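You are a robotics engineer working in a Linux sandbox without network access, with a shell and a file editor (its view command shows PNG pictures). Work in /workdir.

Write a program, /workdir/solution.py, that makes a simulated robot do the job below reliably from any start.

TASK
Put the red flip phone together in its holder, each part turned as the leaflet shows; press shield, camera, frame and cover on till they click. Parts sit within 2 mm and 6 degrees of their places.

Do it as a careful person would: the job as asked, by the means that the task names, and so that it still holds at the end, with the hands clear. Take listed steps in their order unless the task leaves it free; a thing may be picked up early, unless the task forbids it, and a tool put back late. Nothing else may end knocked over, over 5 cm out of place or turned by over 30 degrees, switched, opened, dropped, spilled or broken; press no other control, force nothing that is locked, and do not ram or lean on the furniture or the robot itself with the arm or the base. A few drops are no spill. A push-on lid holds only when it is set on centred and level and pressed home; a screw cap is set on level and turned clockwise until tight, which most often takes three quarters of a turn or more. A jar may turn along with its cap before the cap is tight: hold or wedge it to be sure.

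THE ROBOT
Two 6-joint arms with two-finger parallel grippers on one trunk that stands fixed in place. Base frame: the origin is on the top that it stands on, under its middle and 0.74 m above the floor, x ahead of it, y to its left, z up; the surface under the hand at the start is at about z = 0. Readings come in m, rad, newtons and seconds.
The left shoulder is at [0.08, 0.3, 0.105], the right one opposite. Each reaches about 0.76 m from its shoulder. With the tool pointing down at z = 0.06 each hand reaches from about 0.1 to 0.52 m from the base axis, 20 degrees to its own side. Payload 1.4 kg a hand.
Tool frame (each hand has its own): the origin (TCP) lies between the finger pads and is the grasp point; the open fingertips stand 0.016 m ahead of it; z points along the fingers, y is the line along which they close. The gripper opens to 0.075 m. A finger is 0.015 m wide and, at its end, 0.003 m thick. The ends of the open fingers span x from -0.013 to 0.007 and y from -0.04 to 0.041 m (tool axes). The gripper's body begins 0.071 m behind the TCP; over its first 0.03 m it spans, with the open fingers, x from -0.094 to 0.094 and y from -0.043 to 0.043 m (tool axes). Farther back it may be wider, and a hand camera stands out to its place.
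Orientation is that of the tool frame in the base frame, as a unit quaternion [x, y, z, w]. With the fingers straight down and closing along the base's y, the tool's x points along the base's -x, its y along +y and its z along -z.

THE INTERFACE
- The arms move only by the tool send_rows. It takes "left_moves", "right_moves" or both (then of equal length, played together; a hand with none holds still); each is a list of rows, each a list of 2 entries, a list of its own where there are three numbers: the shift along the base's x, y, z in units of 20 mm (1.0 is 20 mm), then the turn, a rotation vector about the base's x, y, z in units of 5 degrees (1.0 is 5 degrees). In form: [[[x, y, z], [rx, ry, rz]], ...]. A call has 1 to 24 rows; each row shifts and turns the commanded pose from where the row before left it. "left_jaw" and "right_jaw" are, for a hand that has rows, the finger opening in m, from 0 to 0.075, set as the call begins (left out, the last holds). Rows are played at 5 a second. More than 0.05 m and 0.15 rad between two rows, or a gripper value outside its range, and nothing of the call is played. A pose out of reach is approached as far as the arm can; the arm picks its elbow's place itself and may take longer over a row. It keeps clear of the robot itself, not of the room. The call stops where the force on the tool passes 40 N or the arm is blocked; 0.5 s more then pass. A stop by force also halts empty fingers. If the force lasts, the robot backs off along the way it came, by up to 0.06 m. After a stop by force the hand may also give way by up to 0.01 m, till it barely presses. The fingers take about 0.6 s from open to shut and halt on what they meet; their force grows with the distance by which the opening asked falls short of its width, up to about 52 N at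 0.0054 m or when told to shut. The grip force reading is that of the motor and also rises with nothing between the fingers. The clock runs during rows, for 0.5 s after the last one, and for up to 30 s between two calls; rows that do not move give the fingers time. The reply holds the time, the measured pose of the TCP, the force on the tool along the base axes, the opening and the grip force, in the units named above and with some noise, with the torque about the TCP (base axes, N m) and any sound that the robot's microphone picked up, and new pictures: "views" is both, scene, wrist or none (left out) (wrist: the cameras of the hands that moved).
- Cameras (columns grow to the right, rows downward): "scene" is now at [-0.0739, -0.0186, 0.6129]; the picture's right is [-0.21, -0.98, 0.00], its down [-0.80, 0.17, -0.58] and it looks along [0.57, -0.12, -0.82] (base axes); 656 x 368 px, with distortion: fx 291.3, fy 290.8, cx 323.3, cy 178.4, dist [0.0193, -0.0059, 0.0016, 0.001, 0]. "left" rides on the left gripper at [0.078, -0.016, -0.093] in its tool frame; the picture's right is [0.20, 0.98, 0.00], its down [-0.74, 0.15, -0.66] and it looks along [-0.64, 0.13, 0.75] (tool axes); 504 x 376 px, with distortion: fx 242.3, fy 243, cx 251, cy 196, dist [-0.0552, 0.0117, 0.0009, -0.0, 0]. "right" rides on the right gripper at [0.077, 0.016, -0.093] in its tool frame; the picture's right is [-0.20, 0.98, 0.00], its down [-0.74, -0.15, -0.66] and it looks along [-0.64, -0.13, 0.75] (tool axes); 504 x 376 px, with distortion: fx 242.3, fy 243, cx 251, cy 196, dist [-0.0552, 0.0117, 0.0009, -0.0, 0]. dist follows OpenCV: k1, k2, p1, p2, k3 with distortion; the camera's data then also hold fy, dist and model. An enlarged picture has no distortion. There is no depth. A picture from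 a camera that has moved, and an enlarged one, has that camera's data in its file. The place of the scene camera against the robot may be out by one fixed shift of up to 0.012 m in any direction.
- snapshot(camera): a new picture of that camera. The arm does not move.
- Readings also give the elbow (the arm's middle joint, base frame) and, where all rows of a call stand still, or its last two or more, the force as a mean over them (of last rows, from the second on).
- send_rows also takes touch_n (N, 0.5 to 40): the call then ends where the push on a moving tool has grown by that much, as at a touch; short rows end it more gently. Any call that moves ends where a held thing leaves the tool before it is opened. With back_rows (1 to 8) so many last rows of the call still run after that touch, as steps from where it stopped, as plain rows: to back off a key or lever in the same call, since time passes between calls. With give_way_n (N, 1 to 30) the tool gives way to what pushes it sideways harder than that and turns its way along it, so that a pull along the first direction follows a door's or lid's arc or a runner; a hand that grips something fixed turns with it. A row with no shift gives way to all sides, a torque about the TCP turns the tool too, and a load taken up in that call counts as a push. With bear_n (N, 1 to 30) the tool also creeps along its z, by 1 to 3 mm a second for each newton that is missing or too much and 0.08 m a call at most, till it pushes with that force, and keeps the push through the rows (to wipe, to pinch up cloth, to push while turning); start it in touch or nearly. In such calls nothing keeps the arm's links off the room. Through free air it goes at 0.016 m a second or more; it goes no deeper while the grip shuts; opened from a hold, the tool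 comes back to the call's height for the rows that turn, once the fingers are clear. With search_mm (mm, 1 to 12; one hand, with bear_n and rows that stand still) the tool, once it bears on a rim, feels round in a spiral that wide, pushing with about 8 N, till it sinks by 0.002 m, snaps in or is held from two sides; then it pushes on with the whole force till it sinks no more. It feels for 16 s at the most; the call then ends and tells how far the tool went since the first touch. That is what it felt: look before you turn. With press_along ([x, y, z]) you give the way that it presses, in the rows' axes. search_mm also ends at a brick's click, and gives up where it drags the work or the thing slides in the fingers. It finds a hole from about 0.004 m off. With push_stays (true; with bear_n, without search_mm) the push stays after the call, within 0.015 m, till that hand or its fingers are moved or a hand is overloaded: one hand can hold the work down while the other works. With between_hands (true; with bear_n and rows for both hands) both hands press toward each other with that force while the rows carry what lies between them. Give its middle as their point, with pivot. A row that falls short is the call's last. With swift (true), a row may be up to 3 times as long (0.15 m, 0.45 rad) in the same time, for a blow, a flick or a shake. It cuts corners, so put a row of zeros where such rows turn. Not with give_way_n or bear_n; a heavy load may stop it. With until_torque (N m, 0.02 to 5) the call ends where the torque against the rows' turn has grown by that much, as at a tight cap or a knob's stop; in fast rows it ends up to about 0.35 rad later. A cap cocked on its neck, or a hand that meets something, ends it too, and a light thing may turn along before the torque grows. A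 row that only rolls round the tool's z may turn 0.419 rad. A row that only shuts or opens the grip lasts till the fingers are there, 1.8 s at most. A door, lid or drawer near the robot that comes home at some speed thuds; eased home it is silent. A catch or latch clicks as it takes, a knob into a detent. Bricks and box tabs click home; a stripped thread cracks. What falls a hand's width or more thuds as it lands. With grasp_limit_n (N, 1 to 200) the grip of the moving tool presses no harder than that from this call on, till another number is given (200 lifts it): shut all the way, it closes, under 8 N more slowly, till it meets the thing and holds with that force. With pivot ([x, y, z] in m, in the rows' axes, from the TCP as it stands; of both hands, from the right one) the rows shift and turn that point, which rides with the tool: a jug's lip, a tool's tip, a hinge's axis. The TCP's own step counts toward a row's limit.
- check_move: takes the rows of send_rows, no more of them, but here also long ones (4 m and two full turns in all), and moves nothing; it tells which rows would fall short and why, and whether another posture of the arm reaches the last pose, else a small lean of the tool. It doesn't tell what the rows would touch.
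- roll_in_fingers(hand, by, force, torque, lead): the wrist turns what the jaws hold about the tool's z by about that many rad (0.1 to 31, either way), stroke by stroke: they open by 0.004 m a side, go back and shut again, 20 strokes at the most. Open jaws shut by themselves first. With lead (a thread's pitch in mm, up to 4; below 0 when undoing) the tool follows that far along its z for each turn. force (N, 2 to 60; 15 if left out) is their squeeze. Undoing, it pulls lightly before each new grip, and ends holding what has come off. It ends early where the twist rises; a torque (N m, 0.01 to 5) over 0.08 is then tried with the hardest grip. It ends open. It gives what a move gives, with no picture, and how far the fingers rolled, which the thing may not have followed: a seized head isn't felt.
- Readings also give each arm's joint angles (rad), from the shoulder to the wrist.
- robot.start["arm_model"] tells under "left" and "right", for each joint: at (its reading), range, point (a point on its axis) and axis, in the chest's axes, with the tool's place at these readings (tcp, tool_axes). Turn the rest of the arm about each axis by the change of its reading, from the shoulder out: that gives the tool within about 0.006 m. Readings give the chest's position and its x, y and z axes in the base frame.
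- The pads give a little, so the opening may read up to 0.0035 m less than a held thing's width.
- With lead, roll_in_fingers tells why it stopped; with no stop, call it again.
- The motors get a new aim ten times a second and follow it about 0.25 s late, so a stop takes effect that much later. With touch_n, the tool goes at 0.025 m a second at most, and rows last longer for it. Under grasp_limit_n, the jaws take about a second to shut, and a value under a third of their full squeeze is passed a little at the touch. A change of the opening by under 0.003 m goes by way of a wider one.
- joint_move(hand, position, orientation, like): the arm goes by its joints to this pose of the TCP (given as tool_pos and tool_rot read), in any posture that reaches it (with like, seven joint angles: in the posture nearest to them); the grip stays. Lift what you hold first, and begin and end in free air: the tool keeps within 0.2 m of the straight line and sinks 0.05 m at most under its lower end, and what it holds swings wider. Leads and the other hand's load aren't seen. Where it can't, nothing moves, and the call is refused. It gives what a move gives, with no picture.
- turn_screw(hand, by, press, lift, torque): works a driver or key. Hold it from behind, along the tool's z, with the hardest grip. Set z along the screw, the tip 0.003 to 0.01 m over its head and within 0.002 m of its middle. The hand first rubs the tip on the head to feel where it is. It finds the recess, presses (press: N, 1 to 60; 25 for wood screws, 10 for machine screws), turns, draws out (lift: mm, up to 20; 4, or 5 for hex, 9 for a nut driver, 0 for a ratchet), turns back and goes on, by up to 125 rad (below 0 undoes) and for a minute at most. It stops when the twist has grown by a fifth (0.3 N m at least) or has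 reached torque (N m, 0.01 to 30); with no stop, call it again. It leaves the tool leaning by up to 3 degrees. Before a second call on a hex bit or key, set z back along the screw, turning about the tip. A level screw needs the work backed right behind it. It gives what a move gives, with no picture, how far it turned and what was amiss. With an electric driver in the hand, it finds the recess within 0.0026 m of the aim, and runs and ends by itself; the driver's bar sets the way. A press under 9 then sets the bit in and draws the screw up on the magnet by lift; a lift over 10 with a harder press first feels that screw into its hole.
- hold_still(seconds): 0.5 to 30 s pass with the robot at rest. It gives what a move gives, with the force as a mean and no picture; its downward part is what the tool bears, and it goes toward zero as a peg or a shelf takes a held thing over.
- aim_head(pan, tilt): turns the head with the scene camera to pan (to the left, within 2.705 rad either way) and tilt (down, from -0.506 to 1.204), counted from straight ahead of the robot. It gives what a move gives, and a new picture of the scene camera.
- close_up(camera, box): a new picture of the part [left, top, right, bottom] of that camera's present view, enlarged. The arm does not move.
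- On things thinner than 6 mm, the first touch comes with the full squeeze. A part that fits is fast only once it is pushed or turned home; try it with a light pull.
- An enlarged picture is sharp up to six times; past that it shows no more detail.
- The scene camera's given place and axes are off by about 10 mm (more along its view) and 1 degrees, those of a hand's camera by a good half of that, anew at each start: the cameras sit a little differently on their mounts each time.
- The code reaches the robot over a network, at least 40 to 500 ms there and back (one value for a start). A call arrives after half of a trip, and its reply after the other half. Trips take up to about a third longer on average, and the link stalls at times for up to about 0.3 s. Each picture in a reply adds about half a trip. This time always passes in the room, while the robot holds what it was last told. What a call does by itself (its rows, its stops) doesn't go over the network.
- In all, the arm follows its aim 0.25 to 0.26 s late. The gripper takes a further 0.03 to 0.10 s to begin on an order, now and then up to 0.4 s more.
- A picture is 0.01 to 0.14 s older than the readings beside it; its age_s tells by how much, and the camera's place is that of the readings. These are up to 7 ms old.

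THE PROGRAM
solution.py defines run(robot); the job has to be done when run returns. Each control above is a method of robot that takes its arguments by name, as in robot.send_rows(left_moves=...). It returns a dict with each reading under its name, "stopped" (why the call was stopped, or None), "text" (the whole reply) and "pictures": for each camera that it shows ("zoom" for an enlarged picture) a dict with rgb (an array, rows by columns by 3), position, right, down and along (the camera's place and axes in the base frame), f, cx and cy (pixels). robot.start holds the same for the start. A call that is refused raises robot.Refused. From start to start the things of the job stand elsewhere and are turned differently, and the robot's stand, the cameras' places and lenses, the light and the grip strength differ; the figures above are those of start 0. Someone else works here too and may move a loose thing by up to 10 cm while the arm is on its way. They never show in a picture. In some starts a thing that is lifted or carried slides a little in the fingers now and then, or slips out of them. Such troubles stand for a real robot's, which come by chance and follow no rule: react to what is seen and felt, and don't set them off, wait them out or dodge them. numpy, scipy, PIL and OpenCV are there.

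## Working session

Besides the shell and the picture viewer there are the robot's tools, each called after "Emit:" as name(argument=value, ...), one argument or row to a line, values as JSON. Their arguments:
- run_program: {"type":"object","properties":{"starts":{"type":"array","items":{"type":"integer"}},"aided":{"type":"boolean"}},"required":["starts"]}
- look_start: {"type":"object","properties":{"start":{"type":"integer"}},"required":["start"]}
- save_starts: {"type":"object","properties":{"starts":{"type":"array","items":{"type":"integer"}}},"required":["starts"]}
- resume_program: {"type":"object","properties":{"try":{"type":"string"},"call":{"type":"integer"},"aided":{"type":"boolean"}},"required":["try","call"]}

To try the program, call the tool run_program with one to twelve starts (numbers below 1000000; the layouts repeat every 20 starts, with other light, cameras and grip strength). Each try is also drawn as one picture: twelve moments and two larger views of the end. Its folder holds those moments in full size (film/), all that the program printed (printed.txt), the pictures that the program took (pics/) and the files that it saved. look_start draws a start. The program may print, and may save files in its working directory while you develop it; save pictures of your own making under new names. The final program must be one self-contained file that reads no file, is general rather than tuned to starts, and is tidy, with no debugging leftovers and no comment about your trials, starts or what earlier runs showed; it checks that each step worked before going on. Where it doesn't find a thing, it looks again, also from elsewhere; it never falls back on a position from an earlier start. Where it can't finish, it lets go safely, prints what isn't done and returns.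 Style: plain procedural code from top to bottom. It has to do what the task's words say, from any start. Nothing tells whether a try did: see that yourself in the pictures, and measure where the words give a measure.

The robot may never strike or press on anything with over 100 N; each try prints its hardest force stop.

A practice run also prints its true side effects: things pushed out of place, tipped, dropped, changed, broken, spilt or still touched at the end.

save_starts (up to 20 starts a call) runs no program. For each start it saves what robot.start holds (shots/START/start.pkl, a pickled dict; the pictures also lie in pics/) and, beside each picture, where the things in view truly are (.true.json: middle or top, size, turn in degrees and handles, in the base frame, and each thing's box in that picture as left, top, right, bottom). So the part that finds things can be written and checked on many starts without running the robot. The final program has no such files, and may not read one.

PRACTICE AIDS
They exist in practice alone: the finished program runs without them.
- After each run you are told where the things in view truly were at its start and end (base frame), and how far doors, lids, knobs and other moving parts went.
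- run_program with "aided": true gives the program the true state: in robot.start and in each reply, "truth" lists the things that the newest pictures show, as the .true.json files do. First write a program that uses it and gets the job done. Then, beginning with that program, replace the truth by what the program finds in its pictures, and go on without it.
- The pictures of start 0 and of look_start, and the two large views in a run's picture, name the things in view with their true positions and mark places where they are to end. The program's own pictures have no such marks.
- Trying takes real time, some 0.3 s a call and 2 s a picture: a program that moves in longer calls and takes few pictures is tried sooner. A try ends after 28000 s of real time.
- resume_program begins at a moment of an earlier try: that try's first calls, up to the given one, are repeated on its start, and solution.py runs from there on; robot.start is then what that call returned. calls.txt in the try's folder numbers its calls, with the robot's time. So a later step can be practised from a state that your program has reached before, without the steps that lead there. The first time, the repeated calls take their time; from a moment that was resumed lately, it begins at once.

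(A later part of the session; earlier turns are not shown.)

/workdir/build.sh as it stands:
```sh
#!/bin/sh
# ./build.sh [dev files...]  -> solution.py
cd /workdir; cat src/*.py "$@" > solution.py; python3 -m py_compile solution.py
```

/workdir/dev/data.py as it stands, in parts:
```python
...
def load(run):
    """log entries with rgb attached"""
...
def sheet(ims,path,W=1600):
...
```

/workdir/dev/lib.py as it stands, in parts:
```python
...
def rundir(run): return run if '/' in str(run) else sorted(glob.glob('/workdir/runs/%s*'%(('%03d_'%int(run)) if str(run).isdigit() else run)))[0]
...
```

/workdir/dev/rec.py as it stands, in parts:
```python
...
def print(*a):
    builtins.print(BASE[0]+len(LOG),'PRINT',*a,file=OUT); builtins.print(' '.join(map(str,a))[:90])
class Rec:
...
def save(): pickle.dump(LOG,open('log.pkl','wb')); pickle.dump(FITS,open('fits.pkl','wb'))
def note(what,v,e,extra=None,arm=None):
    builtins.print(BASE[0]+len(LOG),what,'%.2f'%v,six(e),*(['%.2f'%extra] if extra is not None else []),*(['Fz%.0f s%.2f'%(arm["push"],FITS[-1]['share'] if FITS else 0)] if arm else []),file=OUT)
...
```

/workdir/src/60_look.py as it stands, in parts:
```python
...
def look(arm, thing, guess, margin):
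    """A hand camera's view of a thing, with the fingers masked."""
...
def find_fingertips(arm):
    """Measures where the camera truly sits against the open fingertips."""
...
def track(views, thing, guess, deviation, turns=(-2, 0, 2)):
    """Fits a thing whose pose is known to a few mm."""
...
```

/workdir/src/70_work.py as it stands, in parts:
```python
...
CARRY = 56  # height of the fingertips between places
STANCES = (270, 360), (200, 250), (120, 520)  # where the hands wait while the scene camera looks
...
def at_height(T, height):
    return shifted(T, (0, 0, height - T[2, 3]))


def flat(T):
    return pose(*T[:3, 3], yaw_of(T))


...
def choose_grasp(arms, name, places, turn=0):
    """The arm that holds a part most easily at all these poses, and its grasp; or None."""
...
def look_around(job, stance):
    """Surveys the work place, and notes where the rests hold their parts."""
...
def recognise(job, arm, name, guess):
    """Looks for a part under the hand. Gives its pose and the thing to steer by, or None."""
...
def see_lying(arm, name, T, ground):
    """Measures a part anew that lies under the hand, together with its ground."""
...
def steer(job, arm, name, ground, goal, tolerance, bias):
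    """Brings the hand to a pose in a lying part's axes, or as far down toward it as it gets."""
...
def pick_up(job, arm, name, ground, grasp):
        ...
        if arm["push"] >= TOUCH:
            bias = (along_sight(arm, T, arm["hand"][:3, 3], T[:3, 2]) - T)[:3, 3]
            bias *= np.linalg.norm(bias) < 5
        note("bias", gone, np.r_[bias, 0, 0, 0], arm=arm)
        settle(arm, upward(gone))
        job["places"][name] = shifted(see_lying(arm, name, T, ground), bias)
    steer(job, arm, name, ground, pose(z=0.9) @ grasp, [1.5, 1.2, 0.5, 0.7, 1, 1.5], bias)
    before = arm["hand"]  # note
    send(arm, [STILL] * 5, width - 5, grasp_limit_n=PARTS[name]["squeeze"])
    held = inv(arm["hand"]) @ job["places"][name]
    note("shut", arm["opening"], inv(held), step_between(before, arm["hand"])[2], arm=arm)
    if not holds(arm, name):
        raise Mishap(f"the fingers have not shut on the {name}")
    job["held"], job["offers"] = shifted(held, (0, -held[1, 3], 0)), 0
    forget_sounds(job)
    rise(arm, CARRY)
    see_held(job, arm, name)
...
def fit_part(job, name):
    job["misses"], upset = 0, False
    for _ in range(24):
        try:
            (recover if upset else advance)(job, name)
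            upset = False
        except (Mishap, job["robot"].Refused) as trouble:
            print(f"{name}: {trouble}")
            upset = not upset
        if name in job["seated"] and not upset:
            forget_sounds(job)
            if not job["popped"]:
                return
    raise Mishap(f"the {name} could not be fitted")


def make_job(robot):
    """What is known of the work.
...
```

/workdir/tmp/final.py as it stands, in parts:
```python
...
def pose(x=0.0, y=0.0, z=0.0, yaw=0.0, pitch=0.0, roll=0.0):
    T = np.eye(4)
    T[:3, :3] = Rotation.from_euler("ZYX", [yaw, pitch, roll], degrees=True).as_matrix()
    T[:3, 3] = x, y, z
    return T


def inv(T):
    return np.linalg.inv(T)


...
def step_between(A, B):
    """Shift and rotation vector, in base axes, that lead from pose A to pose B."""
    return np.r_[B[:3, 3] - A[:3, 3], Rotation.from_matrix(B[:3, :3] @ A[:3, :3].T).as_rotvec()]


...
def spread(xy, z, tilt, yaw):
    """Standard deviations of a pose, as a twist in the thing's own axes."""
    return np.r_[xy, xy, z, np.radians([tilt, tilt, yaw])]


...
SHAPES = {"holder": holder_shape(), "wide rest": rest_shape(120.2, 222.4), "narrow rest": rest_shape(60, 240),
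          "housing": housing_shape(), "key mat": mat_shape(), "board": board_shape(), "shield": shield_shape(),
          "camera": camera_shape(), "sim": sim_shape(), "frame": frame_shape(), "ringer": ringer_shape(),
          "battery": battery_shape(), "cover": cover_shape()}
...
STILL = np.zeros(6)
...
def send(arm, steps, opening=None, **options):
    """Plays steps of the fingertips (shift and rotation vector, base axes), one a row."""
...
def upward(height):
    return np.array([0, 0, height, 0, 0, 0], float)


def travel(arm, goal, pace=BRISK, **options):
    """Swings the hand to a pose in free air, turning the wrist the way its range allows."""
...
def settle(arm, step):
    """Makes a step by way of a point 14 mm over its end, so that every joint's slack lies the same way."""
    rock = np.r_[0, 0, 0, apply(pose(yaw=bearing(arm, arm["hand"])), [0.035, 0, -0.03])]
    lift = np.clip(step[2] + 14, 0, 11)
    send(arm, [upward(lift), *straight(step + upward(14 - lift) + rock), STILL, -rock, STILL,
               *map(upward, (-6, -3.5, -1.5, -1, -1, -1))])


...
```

```bash
cd /workdir && for s in 48 50; do echo $s; grep -E "TEST|first|second|PRINT|Error|Mishap|on rest" runs/025_start$s/out.txt | awk '/on rest/{y=$6;next} /TEST/{printf "%s %s y0=%s w%s [%s %s %s r%s p%s] ",$1,$2,y,$3,$4,$5,$6,$8,$9;next} /first/{printf "1:%s %s %s ",$4,$5,$6;next} /second/{printf "2:%s %s %s\n",$4,$5,$6;next} {print}'; done
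```

```text
48
23 TEST0 y0=-0.05 w14.20 [[-0.43 1.76 0.70 r9.78 p0.12] 1:[0.00 0.00 0.00 2:[1.29 1.08 -1.80
34 TEST1 y0=0.92 w14.50 [[1.35 -1.10 0.62 r1.25 p-1.51] 1:[-0.08 -0.67 -1.50 2:[1.31 -0.37 -0.20
48 TEST2 y0=0.11 w14.50 [[0.57 0.13 0.54 r1.61 p-1.42] 1:[0.00 0.00 0.00 2:[1.49 -0.15 -0.51
61 TEST3 y0=0.11 w14.50 [[-0.12 1.30 0.43 r4.22 p-1.62] 1:[1.22 0.36 -0.80 2:[1.23 0.96 -0.00
73 TEST0 y0=1.58 w14.90 [[0.85 -2.49 0.73 r-2.64 p-2.49] 1:[0.00 0.00 0.00 2:[-0.48 -0.97 -2.60
86 TEST1 y0=-0.48 w14.50 [[1.19 -0.28 0.46 r2.25 p-1.70] 1:[0.24 -0.48 -2.80 2:[-0.74 -0.53 -0.90
102 TEST2 y0=-0.22 w14.50 [[0.18 -0.34 0.72 r-4.37 p-1.72] 1:[0.00 0.00 0.00 2:[-0.31 -0.93 -1.70
115 TEST3 y0=-0.66 w14.90 [[0.44 1.03 0.30 r0.62 p-1.65] 1:[0.12 -1.07 -2.30 2:[2.07 1.72 1.00
127 TEST0 y0=-0.01 w14.90 [[0.11 -0.66 0.53 r1.21 p-1.55] 1:[0.00 0.00 0.00 2:[0.29 -0.82 -1.81
140 TEST1 y0=-0.64 w14.50 [[-0.16 1.60 -0.05 r-0.87 p-1.48] 1:[2.14 1.05 -2.20 2:[-0.21 -0.03 -0.20
152 TEST2 y0=0.68 w14.50 [[0.57 -0.08 0.76 r-4.16 p-2.48] 1:[0.00 0.00 0.00 2:[-0.22 -0.99 -2.20
165 TEST3 y0=0.34 w14.50 [[-0.14 -1.06 0.50 r-0.12 p-1.91] 1:[0.39 -0.45 -1.61 2:[-0.10 0.00 -0.20
177 TEST0 y0=-1.13 w14.90 [[1.13 -0.60 1.04 r-2.55 p-3.27] 1:[0.00 0.00 0.00 2:[-0.41 -1.16 -2.40
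192 TEST1 y0=-1.43 w14.50 [[0.46 0.69 0.37 r3.35 p-1.81] 1:[-0.18 -0.84 -1.90 2:[1.70 0.81 1.20
204 TEST2 y0=-0.77 w14.90 [[0.17 -0.39 0.27 r1.05 p-1.64] 1:[0.00 0.00 0.00 2:[1.71 0.30 -1.71
217 TEST3 y0=-1.35 w14.20 [[1.88 -0.65 1.57 r-18.61 p-2.51] 1:[-0.28 -1.17 -2.90 2:[0.10 0.10 0.10
231 TEST0 y0=-2.08 w14.50 [[0.79 -0.33 0.51 r-0.66 p-2.61] 1:[0.00 0.00 0.00 2:[1.40 -0.62 -1.51
244 TEST1 y0=-2.24 w13.90 [[-2.00 -0.68 1.22 r15.23 p-4.21] 1:[-0.14 -0.54 -1.50 2:[0.33 -0.20 -0.60
258 TEST2 y0=-1.45 w10.20 [[6.01 -3.62 0.09 r1.37 p-1.21] 1:[0.00 0.00 0.00 2:[1.76 0.86 -0.51
TypeError: cannot unpack non-iterable NoneType object
50
25 TEST0 y0=-0.04 w14.60 [[0.26 0.30 0.62 r5.54 p-1.16] 1:[0.00 0.00 0.00 2:[1.93 0.47 -0.82
36 TEST1 y0=0.17 w14.60 [[0.70 0.14 0.52 r0.77 p-1.62] 1:[-0.97 -0.99 -2.60 2:[2.36 0.91 0.99
48 TEST2 y0=0.12 w14.60 [[0.49 0.33 0.50 r-1.59 p-1.65] 1:[0.00 0.00 0.00 2:[1.00 0.66 -1.00
63 TEST3 y0=0.11 w14.60 [[1.07 -0.87 0.57 r-2.41 p-1.63] 1:[-0.06 -0.57 -1.89 2:[0.60 -0.63 -0.20
73 TEST0 y0=-0.02 w14.60 [[0.58 -0.17 0.74 r5.65 p-1.51] 1:[0.00 0.00 0.00 2:[1.74 0.14 -1.80
86 TEST1 y0=0.35 w14.60 [[1.53 0.89 0.92 r1.17 p-1.21] 1:[-0.10 -0.47 -2.30 2:[1.86 0.64 1.29
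98 TEST2 y0=1.28 w14.60 [[0.01 -0.32 -0.39 r1.24 p-1.14] 1:[0.00 0.00 0.00 2:[0.89 0.13 -1.61
109 TEST3 y0=1.29 w14.30 [[0.79 -1.08 0.56 r-5.30 p-0.99] 1:[1.27 -0.06 -1.91 2:[0.10 -0.46 0.20
121 TEST0 y0=0.68 w14.60 [[1.40 0.39 0.39 r1.76 p-0.74] 1:[0.00 0.00 0.00 2:[0.37 -0.07 -2.00
134 TEST1 y0=1.09 w14.60 [[0.16 -0.18 0.15 r-0.04 p-1.45] 1:[1.17 0.27 -1.30 2:[-0.13 0.09 -0.10
146 TEST2 y0=1.07 w14.60 [[0.46 0.15 0.03 r0.26 p-0.83] 1:[0.00 0.00 0.00 2:[1.26 0.30 -1.11
159 TEST3 y0=0.74 w14.60 [[-0.23 1.46 0.59 r4.36 p-0.72] 1:[-0.47 0.40 -2.20 2:[1.40 0.80 0.40
171 TEST0 y0=1.65 w9.70 [[-3.57 2.06 -0.55 r-1.09 p9.15] 1:[0.00 0.00 0.00 2:[-0.53 -0.30 -1.70
TypeError: cannot unpack non-iterable NoneType object
```

```bash
cd /workdir && cat > dev/e10.py <<'E'
def run(robot):
    robot=Rec(robot)
    try:
        job=make_job(robot); arm=job['arms'][1]; find_fingertips(arm); look_around(job,STANCES[0])
        name='sim'; thing=SHAPES[name]; width=15
        grasp=choose_grasp([arm],name,[job['places'][name]])[1]
        guess=job['places'][name]
        travel(arm, at_height(flat(guess) @ grasp, CARRY-15), opening=width+18)
        T,ground=recognise(job,arm,name,guess); job['places'][name]=T; bias=np.zeros(3)
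        ground=dict(ground,edges=ground['edges'][ground['edges'][:,10]!=3])
        def measure(tag,before):
            T=job['places'][name]; view=look(arm,thing,T,7)
            S,share,_=track([view],thing,T,spread(2,1,10,6))
            note(tag,arm['opening'],inv(T)@S,robot.last['right_finger_force']); note('  move',share,step_between(before,arm['hand']))
            return share
        for cycle in range(21):
            v=cycle%3
            steer(job, arm, name, ground, pose(z=8) @ grasp, [3, 2.5, 4, 2, 2, 3], bias)
            steer(job, arm, name, ground, pose(z=0.9) @ grasp, [2, 1.2, 0.9, 0.9, 1, 1.5], bias)
            before=arm['hand']
            if v==0: send(arm,[STILL]*4,width-0.8,grasp_limit_n=6)
            if v==1: send(arm,[STILL]*4,width-0.8,grasp_limit_n=200)
            if v==2: send(arm,[STILL]*4,width+0.3,grasp_limit_n=6)
            measure('TEST%d'%v,before); before=arm['hand']
            send(arm, [STILL] * 4, width - 5, grasp_limit_n=6)
            if measure('THEN',before)<0.5: print('fell'); break
            send(arm,[STILL]*3,width+18); settle(arm,upward(8)); job['places'][name]=see_lying(arm,name,job['places'][name],ground)
    except Exception: traceback.print_exc(file=OUT)
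    save()
E
./build.sh dev/rec.py dev/e10.py
```

```text
(no output)
```

Emit:
run_program(
  starts=[48,50],
)

```text
start 48: the program ran to its end; ended at 44 s after 24 calls; force stops 0; side effects: fp sim is still touched; picture: runs/026_start48/film.png
truly, at the start (base frame, m): flip phone housing middle [0.224, -0.007, 0.007], turned -28.0 degrees; key mat middle [0.226, 0.202, 0.015], turned -123.0 degrees; circuit board middle [0.269, 0.269, 0.015], turned -123.0 degrees; sim card middle [0.409, -0.127, 0.013], turned -110.0 degrees; ringer middle [0.392, -0.173, 0.015], turned -110.0 degrees; flat battery middle [0.372, -0.229, 0.016], turned -110.0 degrees; shield can middle [0.441, -0.039, 0.014], turned -110.0 degrees; camera module middle [0.424, -0.084, 0.016], turned -110.0 degrees; middle frame middle [0.258, -0.23, 0.005], turned 63.0 degrees; battery cover middle [0.315, 0.34, 0.015], turned -123.0 degrees; wide parts rest middle [0.269, 0.269, 0.007], turned -123.0 degrees; narrow parts rest middle [0.405, -0.137, 0.007], turned -110.0 degrees; leaflet middle [0.615, 0.11, 0.133], turned -89.0 degrees; case hood middle [0.41, 0.615, 0.04], turned -90.0 degrees; usb board middle [0.46, 0.725, 0.02], turned -90.0 degrees
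truly, at the end (base frame, m): flip phone housing middle [0.224, -0.007, 0.007], turned -28.0 degrees; key mat middle [0.226, 0.202, 0.015], turned -123.0 degrees; circuit board middle [0.269, 0.269, 0.015], turned -123.0 degrees; sim card middle [0.41, -0.125, 0.013], turned -111.0 degrees; ringer middle [0.392, -0.173, 0.015], turned -110.0 degrees; flat battery middle [0.372, -0.229, 0.016], turned -110.0 degrees; shield can middle [0.441, -0.039, 0.014], turned -110.0 degrees; camera module middle [0.424, -0.084, 0.016], turned -110.0 degrees; middle frame middle [0.258, -0.23, 0.005], turned 63.0 degrees; battery cover middle [0.315, 0.34, 0.015], turned -123.0 degrees; narrow parts rest middle [0.405, -0.137, 0.007], turned -110.0 degrees; wide parts rest middle [0.269, 0.269, 0.007], turned -123.0 degrees; case hood middle [0.41, 0.615, 0.04], turned -90.0 degrees; leaflet middle [0.615, 0.11, 0.133], turned -89.0 degrees; board rest middle [0.46, 0.725, 0.007], turned -90.0 degrees

start 50: the program ran to its end; ended at 84 s after 53 calls; force stops 0; side effects: fp sim is still touched; picture: runs/026_start50/film.png
truly, at the start (base frame, m): flip phone housing middle [0.192, -0.162, 0.007], turned 34.0 degrees; key mat middle [0.298, 0.168, 0.015], turned -63.0 degrees; circuit board middle [0.262, 0.239, 0.015], turned -63.0 degrees; sim card middle [0.362, -0.153, 0.013], turned -83.0 degrees; ringer middle [0.369, -0.202, 0.015], turned -83.0 degrees; flat battery middle [0.376, -0.261, 0.016], turned -83.0 degrees; shield can middle [0.351, -0.061, 0.014], turned -83.0 degrees; middle frame middle [0.393, -0.355, 0.005], turned 112.0 degrees; battery cover middle [0.223, 0.314, 0.015], turned -63.0 degrees; narrow parts rest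 middle [0.364, -0.164, 0.007], turned -83.0 degrees; wide parts rest middle [0.262, 0.239, 0.007], turned -63.0 degrees; case hood middle [0.31, 0.565, 0.04], turned -90.0 degrees; leaflet middle [0.529, 0.03, 0.133], turned -90.0 degrees; usb board middle [0.36, 0.675, 0.02], turned -90.0 degrees; board rest middle [0.36, 0.675, 0.007], turned -90.0 degrees; contact plate middle [0.25, 0.685, 0.007], turned -90.0 degrees
truly, at the end (base frame, m): flip phone housing middle [0.192, -0.162, 0.007], turned 34.0 degrees; key mat middle [0.298, 0.168, 0.015], turned -63.0 degrees; circuit board middle [0.262, 0.239, 0.015], turned -63.0 degrees; sim card middle [0.365, -0.152, 0.013], turned -83.0 degrees; ringer middle [0.369, -0.202, 0.015], turned -83.0 degrees; flat battery middle [0.376, -0.261, 0.016], turned -83.0 degrees; shield can middle [0.351, -0.061, 0.014], turned -83.0 degrees; camera module middle [0.357, -0.108, 0.016], turned -83.0 degrees; middle frame middle [0.393, -0.355, 0.005], turned 112.0 degrees; battery cover middle [0.223, 0.314, 0.015], turned -63.0 degrees; narrow parts rest middle [0.364, -0.164, 0.007], turned -83.0 degrees; wide parts rest middle [0.262, 0.239, 0.007], turned -63.0 degrees; case hood middle [0.31, 0.565, 0.04], turned -90.0 degrees; leaflet middle [0.529, 0.03, 0.133], turned -90.0 degrees
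```

```bash
cd /workdir && for s in 48 50; do echo $s; grep -E "TEST|THEN|move |PRINT|Error|Mishap" runs/026_start$s/out.txt | awk '/TEST/{printf "\n%s w%s F%s y%s z%s r%s",$2,$3,$11,$5,$6,$8;next} /THEN/{printf " || w%s F%s y%s z%s r%s",$3,$11,$5,$6,$8;next} /move/{printf " (%s %s)",$5,$6;next} {print}'; done
```

```text
48
    raise Mishap(reply["stopped"])
<run_path>.Mishap: stopped in row 4 (right hand): the held thing left the tool; the commanded pose is now the measured one
50

TEST0 w14.90 F3.20 y-0.03 z0.81 r2.67 (-0.27 -0.90) || w14.60 F6.20 y0.44 z0.93 r3.10 (0.37 -0.10)
TEST1 w14.60 F4.80 y0.03 z0.70 r-1.67 (-0.40 -1.30) || w14.60 F4.80 y-0.07 z0.71 r-1.63 (-0.10 0.00)
TEST2 w19.70 F0.10 y-0.56 z-0.46 r0.35 (0.07 -1.50) || w14.00 F9.10 y0.40 z0.57 r7.04 (0.30 -0.20)    raise Mishap(reply["stopped"])
<run_path>.Mishap: stopped in row 4 (right hand): the held thing left the tool; the commanded pose is now the measured one
```

```bash
cd /workdir/dev && python3 - <<'E'
from lib import *
for run in ('026_start48','026_start50'):
    L=pickle.load(open(rundir(run)+'/log.pkl','rb'))
    for i,d in enumerate(L):
        if 'right_jaw' in d['args'] and i>15: print(run,i+1,d['args']['right_jaw'],d['args'].get('grasp_limit_n'),len(d['args']['right_moves']),d['right_grip_width'],d['right_finger_force'],d['clock'],[x.get('clock') for x in L[i-2:i]],d['stopped'])
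E
```

```text
026_start48 24 0.014199999999999999 6 4 0.0221 0.0 44.0 [41.3, None] stopped in row 4 (right hand): the held thing left the tool; the commanded pose is now the measured one
026_start50 26 0.014199999999999999 6 4 0.0149 3.2 46.0 [43.2, None] None
026_start50 28 0.01 6 4 0.0146 6.2 47.9 [46.0, None] None
026_start50 30 0.033 None 3 0.0327 0.1 49.6 [47.9, None] None
026_start50 35 0.014199999999999999 200 4 0.0146 4.8 58.4 [55.7, None] None
026_start50 37 0.01 6 4 0.0146 4.8 60.2 [58.4, None] None
026_start50 39 0.033 None 3 0.0327 0.1 61.9 [60.2, None] None
026_start50 44 0.015300000000000001 6 4 0.0197 0.1 71.4 [68.1, None] None
026_start50 46 0.01 6 4 0.014 9.1 73.4 [71.4, None] None
026_start50 48 0.033 None 3 0.0332 0.0 75.1 [73.4, None] None
026_start50 53 0.014199999999999999 6 4 0.0208 2.5 84.1 [81.1, None] stopped in row 4 (right hand): the held thing left the tool; the commanded pose is now the measured one
```

```bash
cd /workdir && python3 - <<'E'
import re
s=open('dev/e10.py').read()
s=s.replace("if v==0: send(arm,[STILL]*4,width-0.8,grasp_limit_n=6)","if v==0: send(arm,[STILL]*3,width-0.5,grasp_limit_n=200)")
s=s.replace("if v==1: send(arm,[STILL]*4,width-0.8,grasp_limit_n=200)","if v==1: send(arm,[STILL]*3,width-1.0,grasp_limit_n=200)")
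s=s.replace("if v==2: send(arm,[STILL]*4,width+0.3,grasp_limit_n=6)","if v==2: send(arm,[STILL]*2,width+2.6,grasp_limit_n=200); send(arm,[STILL]*2,width-0.8)")
s=s.replace("send(arm, [STILL] * 4, width - 5","send(arm, [STILL] * 5, width - 5").replace("range(21)","range(24)")
open('dev/e10.py','w').write(s)
E
./build.sh dev/rec.py dev/e10.py; cat > dev/t10.sh <<'E'
for d in /workdir/runs/$1_*; do echo; echo $d; grep -E "TEST|THEN|move |PRINT|Error|Mishap" $d/out.txt | awk '/TEST/{printf "\n%s w%s F%s y%s r%s",$2,$3,$11,$5,$8;next} /THEN/{printf " || w%s F%s y%s r%s",$3,$11,$5,$8;next} /move/{printf " (%s)",$6;next} {print}' | sed -E 's/([0-9]\.[0-9])[0-9]/\1/g' | sort; done
E
chmod +x dev/t10.sh
```

```text
(no output)
```

Emit:
run_program(
  starts=[48,50],
)

```text
start 48: the program ran to its end; ended at 54 s after 34 calls; force stops 0; side effects: fp rest small is still touched; fp sim is still touched; picture: runs/027_start48/film.png
truly, at the start (base frame, m): flip phone housing middle [0.224, -0.007, 0.007], turned -28.0 degrees; key mat middle [0.226, 0.202, 0.015], turned -123.0 degrees; circuit board middle [0.269, 0.269, 0.015], turned -123.0 degrees; sim card middle [0.409, -0.127, 0.013], turned -110.0 degrees; ringer middle [0.392, -0.173, 0.015], turned -110.0 degrees; flat battery middle [0.372, -0.229, 0.016], turned -110.0 degrees; shield can middle [0.441, -0.039, 0.014], turned -110.0 degrees; camera module middle [0.424, -0.084, 0.016], turned -110.0 degrees; middle frame middle [0.258, -0.23, 0.005], turned 63.0 degrees; battery cover middle [0.315, 0.34, 0.015], turned -123.0 degrees; wide parts rest middle [0.269, 0.269, 0.007], turned -123.0 degrees; narrow parts rest middle [0.405, -0.137, 0.007], turned -110.0 degrees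; leaflet middle [0.615, 0.11, 0.133], turned -89.0 degrees; case hood middle [0.41, 0.615, 0.04], turned -90.0 degrees; usb board middle [0.46, 0.725, 0.02], turned -90.0 degrees
truly, at the end (base frame, m): flip phone housing middle [0.224, -0.007, 0.007], turned -28.0 degrees; key mat middle [0.226, 0.202, 0.015], turned -123.0 degrees; circuit board middle [0.269, 0.269, 0.015], turned -123.0 degrees; sim card middle [0.411, -0.123, 0.012], turned -130.0 degrees; ringer middle [0.392, -0.174, 0.015], turned -110.0 degrees; flat battery middle [0.371, -0.229, 0.016], turned -110.0 degrees; shield can middle [0.441, -0.04, 0.014], turned -110.0 degrees; camera module middle [0.424, -0.085, 0.016], turned -110.0 degrees; middle frame middle [0.258, -0.23, 0.005], turned 63.0 degrees; battery cover middle [0.315, 0.34, 0.015], turned -123.0 degrees; narrow parts rest middle [0.405, -0.137, 0.007], turned -110.0 degrees; wide parts rest middle [0.269, 0.269, 0.007], turned -123.0 degrees; case hood middle [0.41, 0.615, 0.04], turned -90.0 degrees; leaflet middle [0.615, 0.11, 0.133], turned -89.0 degrees; board rest middle [0.46, 0.725, 0.007], turned -90.0 degrees
fell

start 50: the program ran to its end; ended at 95 s after 66 calls; force stops 0; side effects: fp rest small is still touched; fp sim is still touched; picture: runs/027_start50/film.png
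truly, at the start (base frame, m): flip phone housing middle [0.192, -0.162, 0.007], turned 34.0 degrees; key mat middle [0.298, 0.168, 0.015], turned -63.0 degrees; circuit board middle [0.262, 0.239, 0.015], turned -63.0 degrees; sim card middle [0.362, -0.153, 0.013], turned -83.0 degrees; ringer middle [0.369, -0.202, 0.015], turned -83.0 degrees; flat battery middle [0.376, -0.261, 0.016], turned -83.0 degrees; shield can middle [0.351, -0.061, 0.014], turned -83.0 degrees; middle frame middle [0.393, -0.355, 0.005], turned 112.0 degrees; battery cover middle [0.223, 0.314, 0.015], turned -63.0 degrees; narrow parts rest middle [0.364, -0.164, 0.007], turned -83.0 degrees; wide parts rest middle [0.262, 0.239, 0.007], turned -63.0 degrees; case hood middle [0.31, 0.565, 0.04], turned -90.0 degrees; leaflet middle [0.529, 0.03, 0.133], turned -90.0 degrees; usb board middle [0.36, 0.675, 0.02], turned -90.0 degrees; board rest middle [0.36, 0.675, 0.007], turned -90.0 degrees; contact plate middle [0.25, 0.685, 0.007], turned -90.0 degrees
truly, at the end (base frame, m): flip phone housing middle [0.192, -0.162, 0.007], turned 34.0 degrees; key mat middle [0.298, 0.168, 0.015], turned -63.0 degrees; circuit board middle [0.262, 0.239, 0.015], turned -63.0 degrees; sim card middle [0.363, -0.148, 0.013], turned -152.0 degrees; ringer middle [0.369, -0.203, 0.015], turned -83.0 degrees; flat battery middle [0.376, -0.261, 0.016], turned -83.0 degrees; shield can middle [0.351, -0.061, 0.014], turned -83.0 degrees; camera module middle [0.357, -0.109, 0.016], turned -83.0 degrees; middle frame middle [0.393, -0.355, 0.005], turned 112.0 degrees; battery cover middle [0.223, 0.314, 0.015], turned -63.0 degrees; narrow parts rest middle [0.364, -0.164, 0.007], turned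 -83.0 degrees; wide parts rest middle [0.262, 0.239, 0.007], turned -63.0 degrees; case hood middle [0.31, 0.565, 0.04], turned -90.0 degrees; leaflet middle [0.529, 0.03, 0.133], turned -90.0 degrees
fell
```

```bash
cd /workdir && dev/t10.sh 027
```

```text
/workdir/runs/027_start48

TEST0 w14.9 F2.7 y1.3 r4.8 (-1.2) || w14.5 F4.8 y1.5 r4.4 (-0.2)
TEST1 w13.5 F0.1 y-0.0 r-27.8 (-1.0) || w9.2 F4.6 y-4.2 r-2.6 (-0.4)34 PRINT fell

/workdir/runs/027_start50

TEST0 w14.9 F1.9 y0.1 r-1.0 (-1.4) || w14.6 F4.3 y0.5 r0.8 (0.0)
TEST0 w14.9 F3.1 y0.3 r2.5 (-0.8) || w14.6 F6.2 y0.0 r0.8 (-0.3)
TEST1 w13.5 F0.1 y1.8 r14.2 (-0.9) || w9.7 F2.3 y-3.6 r0.0 (-0.4)66 PRINT fell
TEST1 w14.6 F5.6 y0.2 r-0.3 (-1.2) || w14.6 F5.9 y0.3 r0.1 (-0.1)
TEST2 w14.6 F15.1 y-0.0 r1.6 (-2.2) || w14.3 F9.7 y-0.0 r0.7 (0.3)
```

```bash
cd /workdir && python3 - <<'E'
import re
s=open('dev/e10.py').read()
a=s.index("            if v==0"); b=s.index("            if measure('THEN'")
s=s[:a]+"""            if v==0: send(arm,[upward(2.5),upward(2)],width+8,grasp_limit_n=200)
            if v==1: send(arm,[upward(1.5),upward(1.3)],width+8,grasp_limit_n=200)
            note('TEST%d'%v,arm['opening'],STILL,0); note('  move',0,step_between(before,arm['hand'])); before=arm['hand']
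            send(arm, [upward(2),upward(1.5)]+[STILL]*3 if v==2 else [STILL] * 5, width - 5, grasp_limit_n=6)
"""+s[b:]
s=s.replace("pose(z=0.9) @ grasp","pose(z=-2) @ grasp")
open('dev/e10.py','w').write(s)
E
./build.sh dev/rec.py dev/e10.py
```

```text
(no output)
```

Emit:
run_program(
  starts=[48,50],
)

```text
start 48: the program ran to its end; ended at 325 s after 215 calls; force stops 0; side effects: none; picture: runs/028_start48/film.png
truly, at the start (base frame, m): flip phone housing middle [0.224, -0.007, 0.007], turned -28.0 degrees; key mat middle [0.226, 0.202, 0.015], turned -123.0 degrees; circuit board middle [0.269, 0.269, 0.015], turned -123.0 degrees; sim card middle [0.409, -0.127, 0.013], turned -110.0 degrees; ringer middle [0.392, -0.173, 0.015], turned -110.0 degrees; flat battery middle [0.372, -0.229, 0.016], turned -110.0 degrees; shield can middle [0.441, -0.039, 0.014], turned -110.0 degrees; camera module middle [0.424, -0.084, 0.016], turned -110.0 degrees; middle frame middle [0.258, -0.23, 0.005], turned 63.0 degrees; battery cover middle [0.315, 0.34, 0.015], turned -123.0 degrees; wide parts rest middle [0.269, 0.269, 0.007], turned -123.0 degrees; narrow parts rest middle [0.405, -0.137, 0.007], turned -110.0 degrees; leaflet middle [0.615, 0.11, 0.133], turned -89.0 degrees; case hood middle [0.41, 0.615, 0.04], turned -90.0 degrees; usb board middle [0.46, 0.725, 0.02], turned -90.0 degrees
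truly, at the end (base frame, m): flip phone housing middle [0.224, -0.007, 0.007], turned -28.0 degrees; key mat middle [0.226, 0.202, 0.015], turned -123.0 degrees; circuit board middle [0.269, 0.269, 0.015], turned -123.0 degrees; sim card middle [0.41, -0.125, 0.013], turned -110.0 degrees; ringer middle [0.392, -0.173, 0.015], turned -110.0 degrees; flat battery middle [0.371, -0.229, 0.016], turned -110.0 degrees; shield can middle [0.441, -0.039, 0.014], turned -110.0 degrees; camera module middle [0.424, -0.084, 0.016], turned -110.0 degrees; middle frame middle [0.258, -0.23, 0.005], turned 63.0 degrees; battery cover middle [0.315, 0.34, 0.015], turned -123.0 degrees; narrow parts rest middle [0.405, -0.137, 0.007], turned -110.0 degrees; wide parts rest middle [0.269, 0.269, 0.007], turned -123.0 degrees; case hood middle [0.41, 0.615, 0.04], turned -90.0 degrees; leaflet middle [0.615, 0.11, 0.133], turned -89.0 degrees; board rest middle [0.46, 0.725, 0.007], turned -90.0 degrees

start 50: the program ran to its end; ended at 169 s after 112 calls; force stops 0; side effects: fp sim is still touched; picture: runs/028_start50/film.png
truly, at the start (base frame, m): flip phone housing middle [0.192, -0.162, 0.007], turned 34.0 degrees; key mat middle [0.298, 0.168, 0.015], turned -63.0 degrees; circuit board middle [0.262, 0.239, 0.015], turned -63.0 degrees; sim card middle [0.362, -0.153, 0.013], turned -83.0 degrees; ringer middle [0.369, -0.202, 0.015], turned -83.0 degrees; flat battery middle [0.376, -0.261, 0.016], turned -83.0 degrees; shield can middle [0.351, -0.061, 0.014], turned -83.0 degrees; middle frame middle [0.393, -0.355, 0.005], turned 112.0 degrees; battery cover middle [0.223, 0.314, 0.015], turned -63.0 degrees; narrow parts rest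 middle [0.364, -0.164, 0.007], turned -83.0 degrees; wide parts rest middle [0.262, 0.239, 0.007], turned -63.0 degrees; case hood middle [0.31, 0.565, 0.04], turned -90.0 degrees; leaflet middle [0.529, 0.03, 0.133], turned -90.0 degrees; usb board middle [0.36, 0.675, 0.02], turned -90.0 degrees; board rest middle [0.36, 0.675, 0.007], turned -90.0 degrees; contact plate middle [0.25, 0.685, 0.007], turned -90.0 degrees
truly, at the end (base frame, m): flip phone housing middle [0.192, -0.162, 0.007], turned 34.0 degrees; key mat middle [0.298, 0.168, 0.015], turned -63.0 degrees; circuit board middle [0.262, 0.239, 0.015], turned -63.0 degrees; sim card middle [0.365, -0.157, 0.016], turned -170.0 degrees; ringer middle [0.369, -0.202, 0.015], turned -83.0 degrees; flat battery middle [0.376, -0.261, 0.016], turned -83.0 degrees; shield can middle [0.351, -0.06, 0.014], turned -83.0 degrees; camera module middle [0.357, -0.108, 0.016], turned -83.0 degrees; middle frame middle [0.393, -0.355, 0.005], turned 112.0 degrees; battery cover middle [0.223, 0.314, 0.015], turned -63.0 degrees; narrow parts rest middle [0.364, -0.164, 0.007], turned -83.0 degrees; wide parts rest middle [0.262, 0.239, 0.007], turned -63.0 degrees; case hood middle [0.31, 0.565, 0.04], turned -90.0 degrees; leaflet middle [0.529, 0.03, 0.133], turned -90.0 degrees
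fell
```

```bash
cd /workdir && dev/t10.sh 028 | sed -E 's/ F0.0 y0.0 r0.0//'
```

```text
/workdir/runs/028_start48

TEST0 w22.4 (1.3) || w14.5 F5.7 y2.3 r-0.2 (0.5)
TEST0 w22.8 (0.4) || w14.5 F6.7 y0.6 r3.3 (1.2)
TEST0 w23.1 (1.5) || w14.5 F7.8 y1.9 r2.7 (0.6)
TEST0 w23.4 (0.1) || w14.5 F6.9 y0.7 r-1.2 (1.7)
TEST0 w23.4 (0.4) || w14.5 F5.7 y0.6 r-0.4 (1.2)
TEST0 w23.4 (0.6) || w14.5 F6.1 y1.9 r1.7 (0.1)
TEST0 w23.4 (1.2) || w14.5 F5.8 y2.2 r2.5 (1.1)
TEST0 w23.4 (2.6) || w14.5 F5.9 y1.9 r1.8 (0.4)
TEST1 w22.4 (0.1) || w14.2 F6.7 y0.3 r-8.6 (0.6)
TEST1 w22.4 (0.1) || w14.5 F4.8 y-0.2 r-10.6 (0.6)
TEST1 w22.4 (0.1) || w14.5 F9.7 y0.0 r-2.2 (0.7)
TEST1 w22.4 (0.3) || w14.5 F9.3 y0.9 r-1.0 (0.4)
TEST1 w22.4 (0.5) || w14.5 F9.7 y2.0 r-0.5 (1.4)
TEST1 w22.4 (1.2) || w14.5 F8.4 y1.5 r-4.3 (0.2)
TEST1 w23.4 (-0.0) || w14.2 F6.2 y-0.8 r-8.9 (-1.0)
TEST1 w23.4 (0.4) || w14.5 F5.9 y1.4 r-1.6 (1.4)
TEST2 w32.7 (0.0) || w14.5 F5.6 y2.2 r-4.3 (1.1)
TEST2 w33.3 (0.0) || w13.9 F11.9 y0.4 r-7.4 (1.1)
TEST2 w33.3 (0.0) || w14.2 F14.1 y2.4 r1.5 (2.5)
TEST2 w33.3 (0.0) || w14.5 F13.7 y0.5 r2.0 (1.4)
TEST2 w33.3 (0.0) || w14.5 F14.0 y1.4 r-0.5 (1.0)
TEST2 w33.3 (0.0) || w14.5 F14.0 y1.4 r4.7 (1.0)
TEST2 w33.3 (0.0) || w14.5 F14.4 y0.2 r1.6 (0.2)
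TEST2 w33.3 (0.0) || w14.5 F9.9 y2.4 r-2.5 (0.8)

/workdir/runs/028_start50

TEST0 w22.7 (0.7) || w14.3 F10.0 y0.3 r-0.1 (2.0)
TEST0 w22.7 (1.6) || w14.3 F10.2 y0.6 r-1.3 (0.7)
TEST0 w23.2 (0.6) || w14.3 F6.0 y-0.0 r5.5 (1.1)
TEST0 w23.5 (2.1) || w14.6 F7.6 y0.6 r1.5 (0.1)
TEST1 w23.2 (-0.2) || w14.6 F6.7 y-0.4 r0.6 (-0.0)
TEST1 w23.2 (0.3) || w14.6 F6.5 y0.2 r-1.9 (0.0)
TEST1 w23.2 (0.4) || w14.6 F6.3 y0.2 r0.9 (0.1)
TEST1 w23.5 (-0.0) || w14.3 F5.1 y0.0 r-6.6 (1.0)
TEST2 w32.4 (0.0) || w14.6 F6.2 y0.4 r3.6 (0.6)
TEST2 w32.4 (0.0) || w14.6 F6.3 y0.6 r-1.9 (0.3)
TEST2 w32.7 (0.0) || w14.3 F4.1 y0.2 r10.0 (1.4)
TEST2 w33.5 (0.0) || w13.5 F0.1 y1.0 r0.6 (1.8)112 PRINT fell
```

```bash
cd /workdir && python3 - <<'E'
import re
s=open('dev/e10.py').read()
a=s.index("            if v==0"); b=s.index("            if measure('THEN'")
s=s[:a]+"""            send(arm,[upward(2.5),upward(2)],width+8,grasp_limit_n=200)
            note('TEST%d'%v,arm['opening'],STILL,0); note('  move',0,step_between(before,arm['hand'])); before=arm['hand']
            send(arm, [upward(0.4*(v==1))] * 5, width - (3 if v==2 else 5), grasp_limit_n=3 if v==2 else 6)
"""+s[b:]
s=s.replace("pose(z=-2) @ grasp","pose(z=-3.5 if v==1 else -2) @ grasp").replace("range(24)","range(42)")
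open('dev/e10.py','w').write(s)
E
./build.sh dev/rec.py dev/e10.py
```

```text
(no output)
```

Emit:
run_program(
  starts=[23,30],
)

```text
start 23: the program ran to its end; ended at 210 s after 136 calls; force stops 0; side effects: fp sim is still touched; picture: runs/029_start23/film.png
truly, at the start (base frame, m): flip phone housing middle [0.189, -0.069, 0.007], turned 79.0 degrees; key mat middle [0.383, 0.133, 0.015], turned -104.0 degrees; circuit board middle [0.402, 0.211, 0.015], turned -104.0 degrees; sim card middle [0.465, -0.214, 0.013], turned -90.0 degrees; ringer middle [0.465, -0.264, 0.015], turned -90.0 degrees; flat battery middle [0.465, -0.323, 0.016], turned -90.0 degrees; shield can middle [0.465, -0.121, 0.014], turned -90.0 degrees; camera module middle [0.465, -0.169, 0.016], turned -90.0 degrees; middle frame middle [0.335, -0.169, 0.005], turned -67.0 degrees; battery cover middle [0.422, 0.293, 0.015], turned -104.0 degrees; wide parts rest middle [0.402, 0.211, 0.007], turned -104.0 degrees; narrow parts rest middle [0.465, -0.225, 0.007], turned -90.0 degrees; case hood middle [0.41, 0.515, 0.04], turned -90.0 degrees; leaflet middle [0.624, -0.023, 0.133], turned -91.0 degrees; contact plate middle [0.35, 0.635, 0.007], turned -90.0 degrees
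truly, at the end (base frame, m): flip phone housing middle [0.189, -0.069, 0.007], turned 79.0 degrees; key mat middle [0.383, 0.133, 0.015], turned -104.0 degrees; circuit board middle [0.402, 0.211, 0.015], turned -104.0 degrees; sim card middle [0.473, -0.214, 0.018], turned -90.0 degrees; ringer middle [0.465, -0.264, 0.015], turned -90.0 degrees; flat battery middle [0.465, -0.323, 0.016], turned -90.0 degrees; shield can middle [0.465, -0.121, 0.014], turned -90.0 degrees; camera module middle [0.465, -0.169, 0.016], turned -90.0 degrees; middle frame middle [0.335, -0.169, 0.005], turned -67.0 degrees; battery cover middle [0.422, 0.293, 0.015], turned -104.0 degrees; narrow parts rest middle [0.465, -0.225, 0.007], turned -90.0 degrees; case hood middle [0.41, 0.515, 0.04], turned -90.0 degrees; wide parts rest middle [0.402, 0.211, 0.007], turned -104.0 degrees; leaflet middle [0.624, -0.023, 0.133], turned -91.0 degrees; contact plate middle [0.35, 0.635, 0.007], turned -90.0 degrees; usb board middle [0.46, 0.625, 0.02], turned -90.0 degrees
fell

start 30: the program ran to its end; ended at 117 s after 71 calls; force stops 0; side effects: fp sim is still touched; picture: runs/029_start30/film.png
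truly, at the start (base frame, m): flip phone housing middle [0.192, -0.162, 0.007], turned 34.0 degrees; key mat middle [0.298, 0.168, 0.015], turned -63.0 degrees; circuit board middle [0.262, 0.239, 0.015], turned -63.0 degrees; sim card middle [0.362, -0.153, 0.013], turned -83.0 degrees; ringer middle [0.369, -0.202, 0.015], turned -83.0 degrees; flat battery middle [0.376, -0.261, 0.016], turned -83.0 degrees; shield can middle [0.351, -0.061, 0.014], turned -83.0 degrees; middle frame middle [0.393, -0.355, 0.005], turned 112.0 degrees; battery cover middle [0.223, 0.314, 0.015], turned -63.0 degrees; narrow parts rest middle [0.364, -0.164, 0.007], turned -83.0 degrees; wide parts rest middle [0.262, 0.239, 0.007], turned -63.0 degrees; case hood middle [0.31, 0.565, 0.04], turned -90.0 degrees; leaflet middle [0.529, 0.03, 0.133], turned -90.0 degrees; usb board middle [0.36, 0.675, 0.02], turned -90.0 degrees; board rest middle [0.36, 0.675, 0.007], turned -90.0 degrees; contact plate middle [0.25, 0.685, 0.007], turned -90.0 degrees
truly, at the end (base frame, m): flip phone housing middle [0.192, -0.162, 0.007], turned 34.0 degrees; key mat middle [0.298, 0.168, 0.015], turned -63.0 degrees; circuit board middle [0.262, 0.239, 0.015], turned -63.0 degrees; sim card middle [0.361, -0.148, 0.012], turned -83.0 degrees; ringer middle [0.369, -0.203, 0.015], turned -83.0 degrees; flat battery middle [0.376, -0.261, 0.016], turned -83.0 degrees; shield can middle [0.351, -0.061, 0.014], turned -83.0 degrees; camera module middle [0.357, -0.108, 0.016], turned -83.0 degrees; middle frame middle [0.393, -0.355, 0.005], turned 112.0 degrees; battery cover middle [0.223, 0.314, 0.015], turned -63.0 degrees; narrow parts rest middle [0.364, -0.164, 0.007], turned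 -83.0 degrees; wide parts rest middle [0.262, 0.239, 0.007], turned -63.0 degrees; case hood middle [0.31, 0.565, 0.04], turned -90.0 degrees; leaflet middle [0.529, 0.03, 0.133], turned -90.0 degrees
fell
```

```bash
cd /workdir && dev/t10.sh 029 | sed -E 's/ F0.0 y0.0 r0.0//' | awk '/TEST/{k=$1; if(k!=p) printf "\n%s:",k; p=k; printf " %s",$8; next} {print}'
```

```text
/workdir/runs/029_start23


TEST0: r1.0 r4.2 r-0.2 r3.1
TEST1: r-4.4 r-4.0 r-1.8 r-2.3
TEST2: r1.4 r-0.7 r0.3
/workdir/runs/029_start30


TEST0: r-3.5 r-3.4
TEST1: r-4.3 r-4.7
TEST2: r-3.9 r-3.6
```

```bash
cd /workdir && tail -n 7 runs/029_start23/out.txt; tail -n 7 runs/029_start30/out.txt; cd dev; python3 - <<'E'
from lib import *
ims=[]
for run in ('029_start23','029_start30','028_start50','027_start50','027_start48'):
    fs=sorted(glob.glob(rundir(run)+'/pics/*zoom.png'),key=lambda f:int(os.path.basename(f).split('_')[0]))
    for f in fs[-2:]:
        im=cv2.imread(f)[:,:,::-1]; ims.append(cv2.resize(im,None,fx=240/im.shape[0],fy=240/im.shape[0],interpolation=cv2.INTER_AREA))
sheet(ims,'/workdir/tmp/a.png',1400)
E
```

```text
131 pick -4.50 [0.67 0.03 1.39 | -0.00 -0.07 0.06] Fz0 s0.97
133 pick -4.50 [0.27 0.04 -0.11 | 0.23 0.02 -0.03] Fz2 s0.96
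134 TEST1 23.50 [0.00 0.00 0.00 | 0.00 0.00 0.00] 0.00
134   move 0.00 [2.63 0.93 3.40 | 0.11 -0.46 0.12]
136 THEN 14.60 [7.35 0.55 1.80 | -2.37 0.48 -0.38] 6.20
136   move 0.38 [0.80 -0.10 2.80 | -0.00 0.00 0.11]
136 PRINT fell
66 pick -3.00 [-0.22 -0.29 -13.20 | -0.05 0.08 0.00] Fz2 s0.98
68 pick -3.00 [-0.36 0.84 0.35 | -0.11 -0.07 0.19] Fz3 s0.98
69 TEST2 23.40 [0.00 0.00 0.00 | 0.00 0.00 0.00] 0.00
69   move 0.00 [1.40 0.93 1.80 | 0.11 0.01 0.01]
71 THEN 11.50 [-7.68 -2.75 -0.25 | -3.94 15.94 -3.05] 0.10
71   move 0.40 [-0.10 -0.33 0.40 | -0.11 -0.01 -0.01]
71 PRINT fell
```

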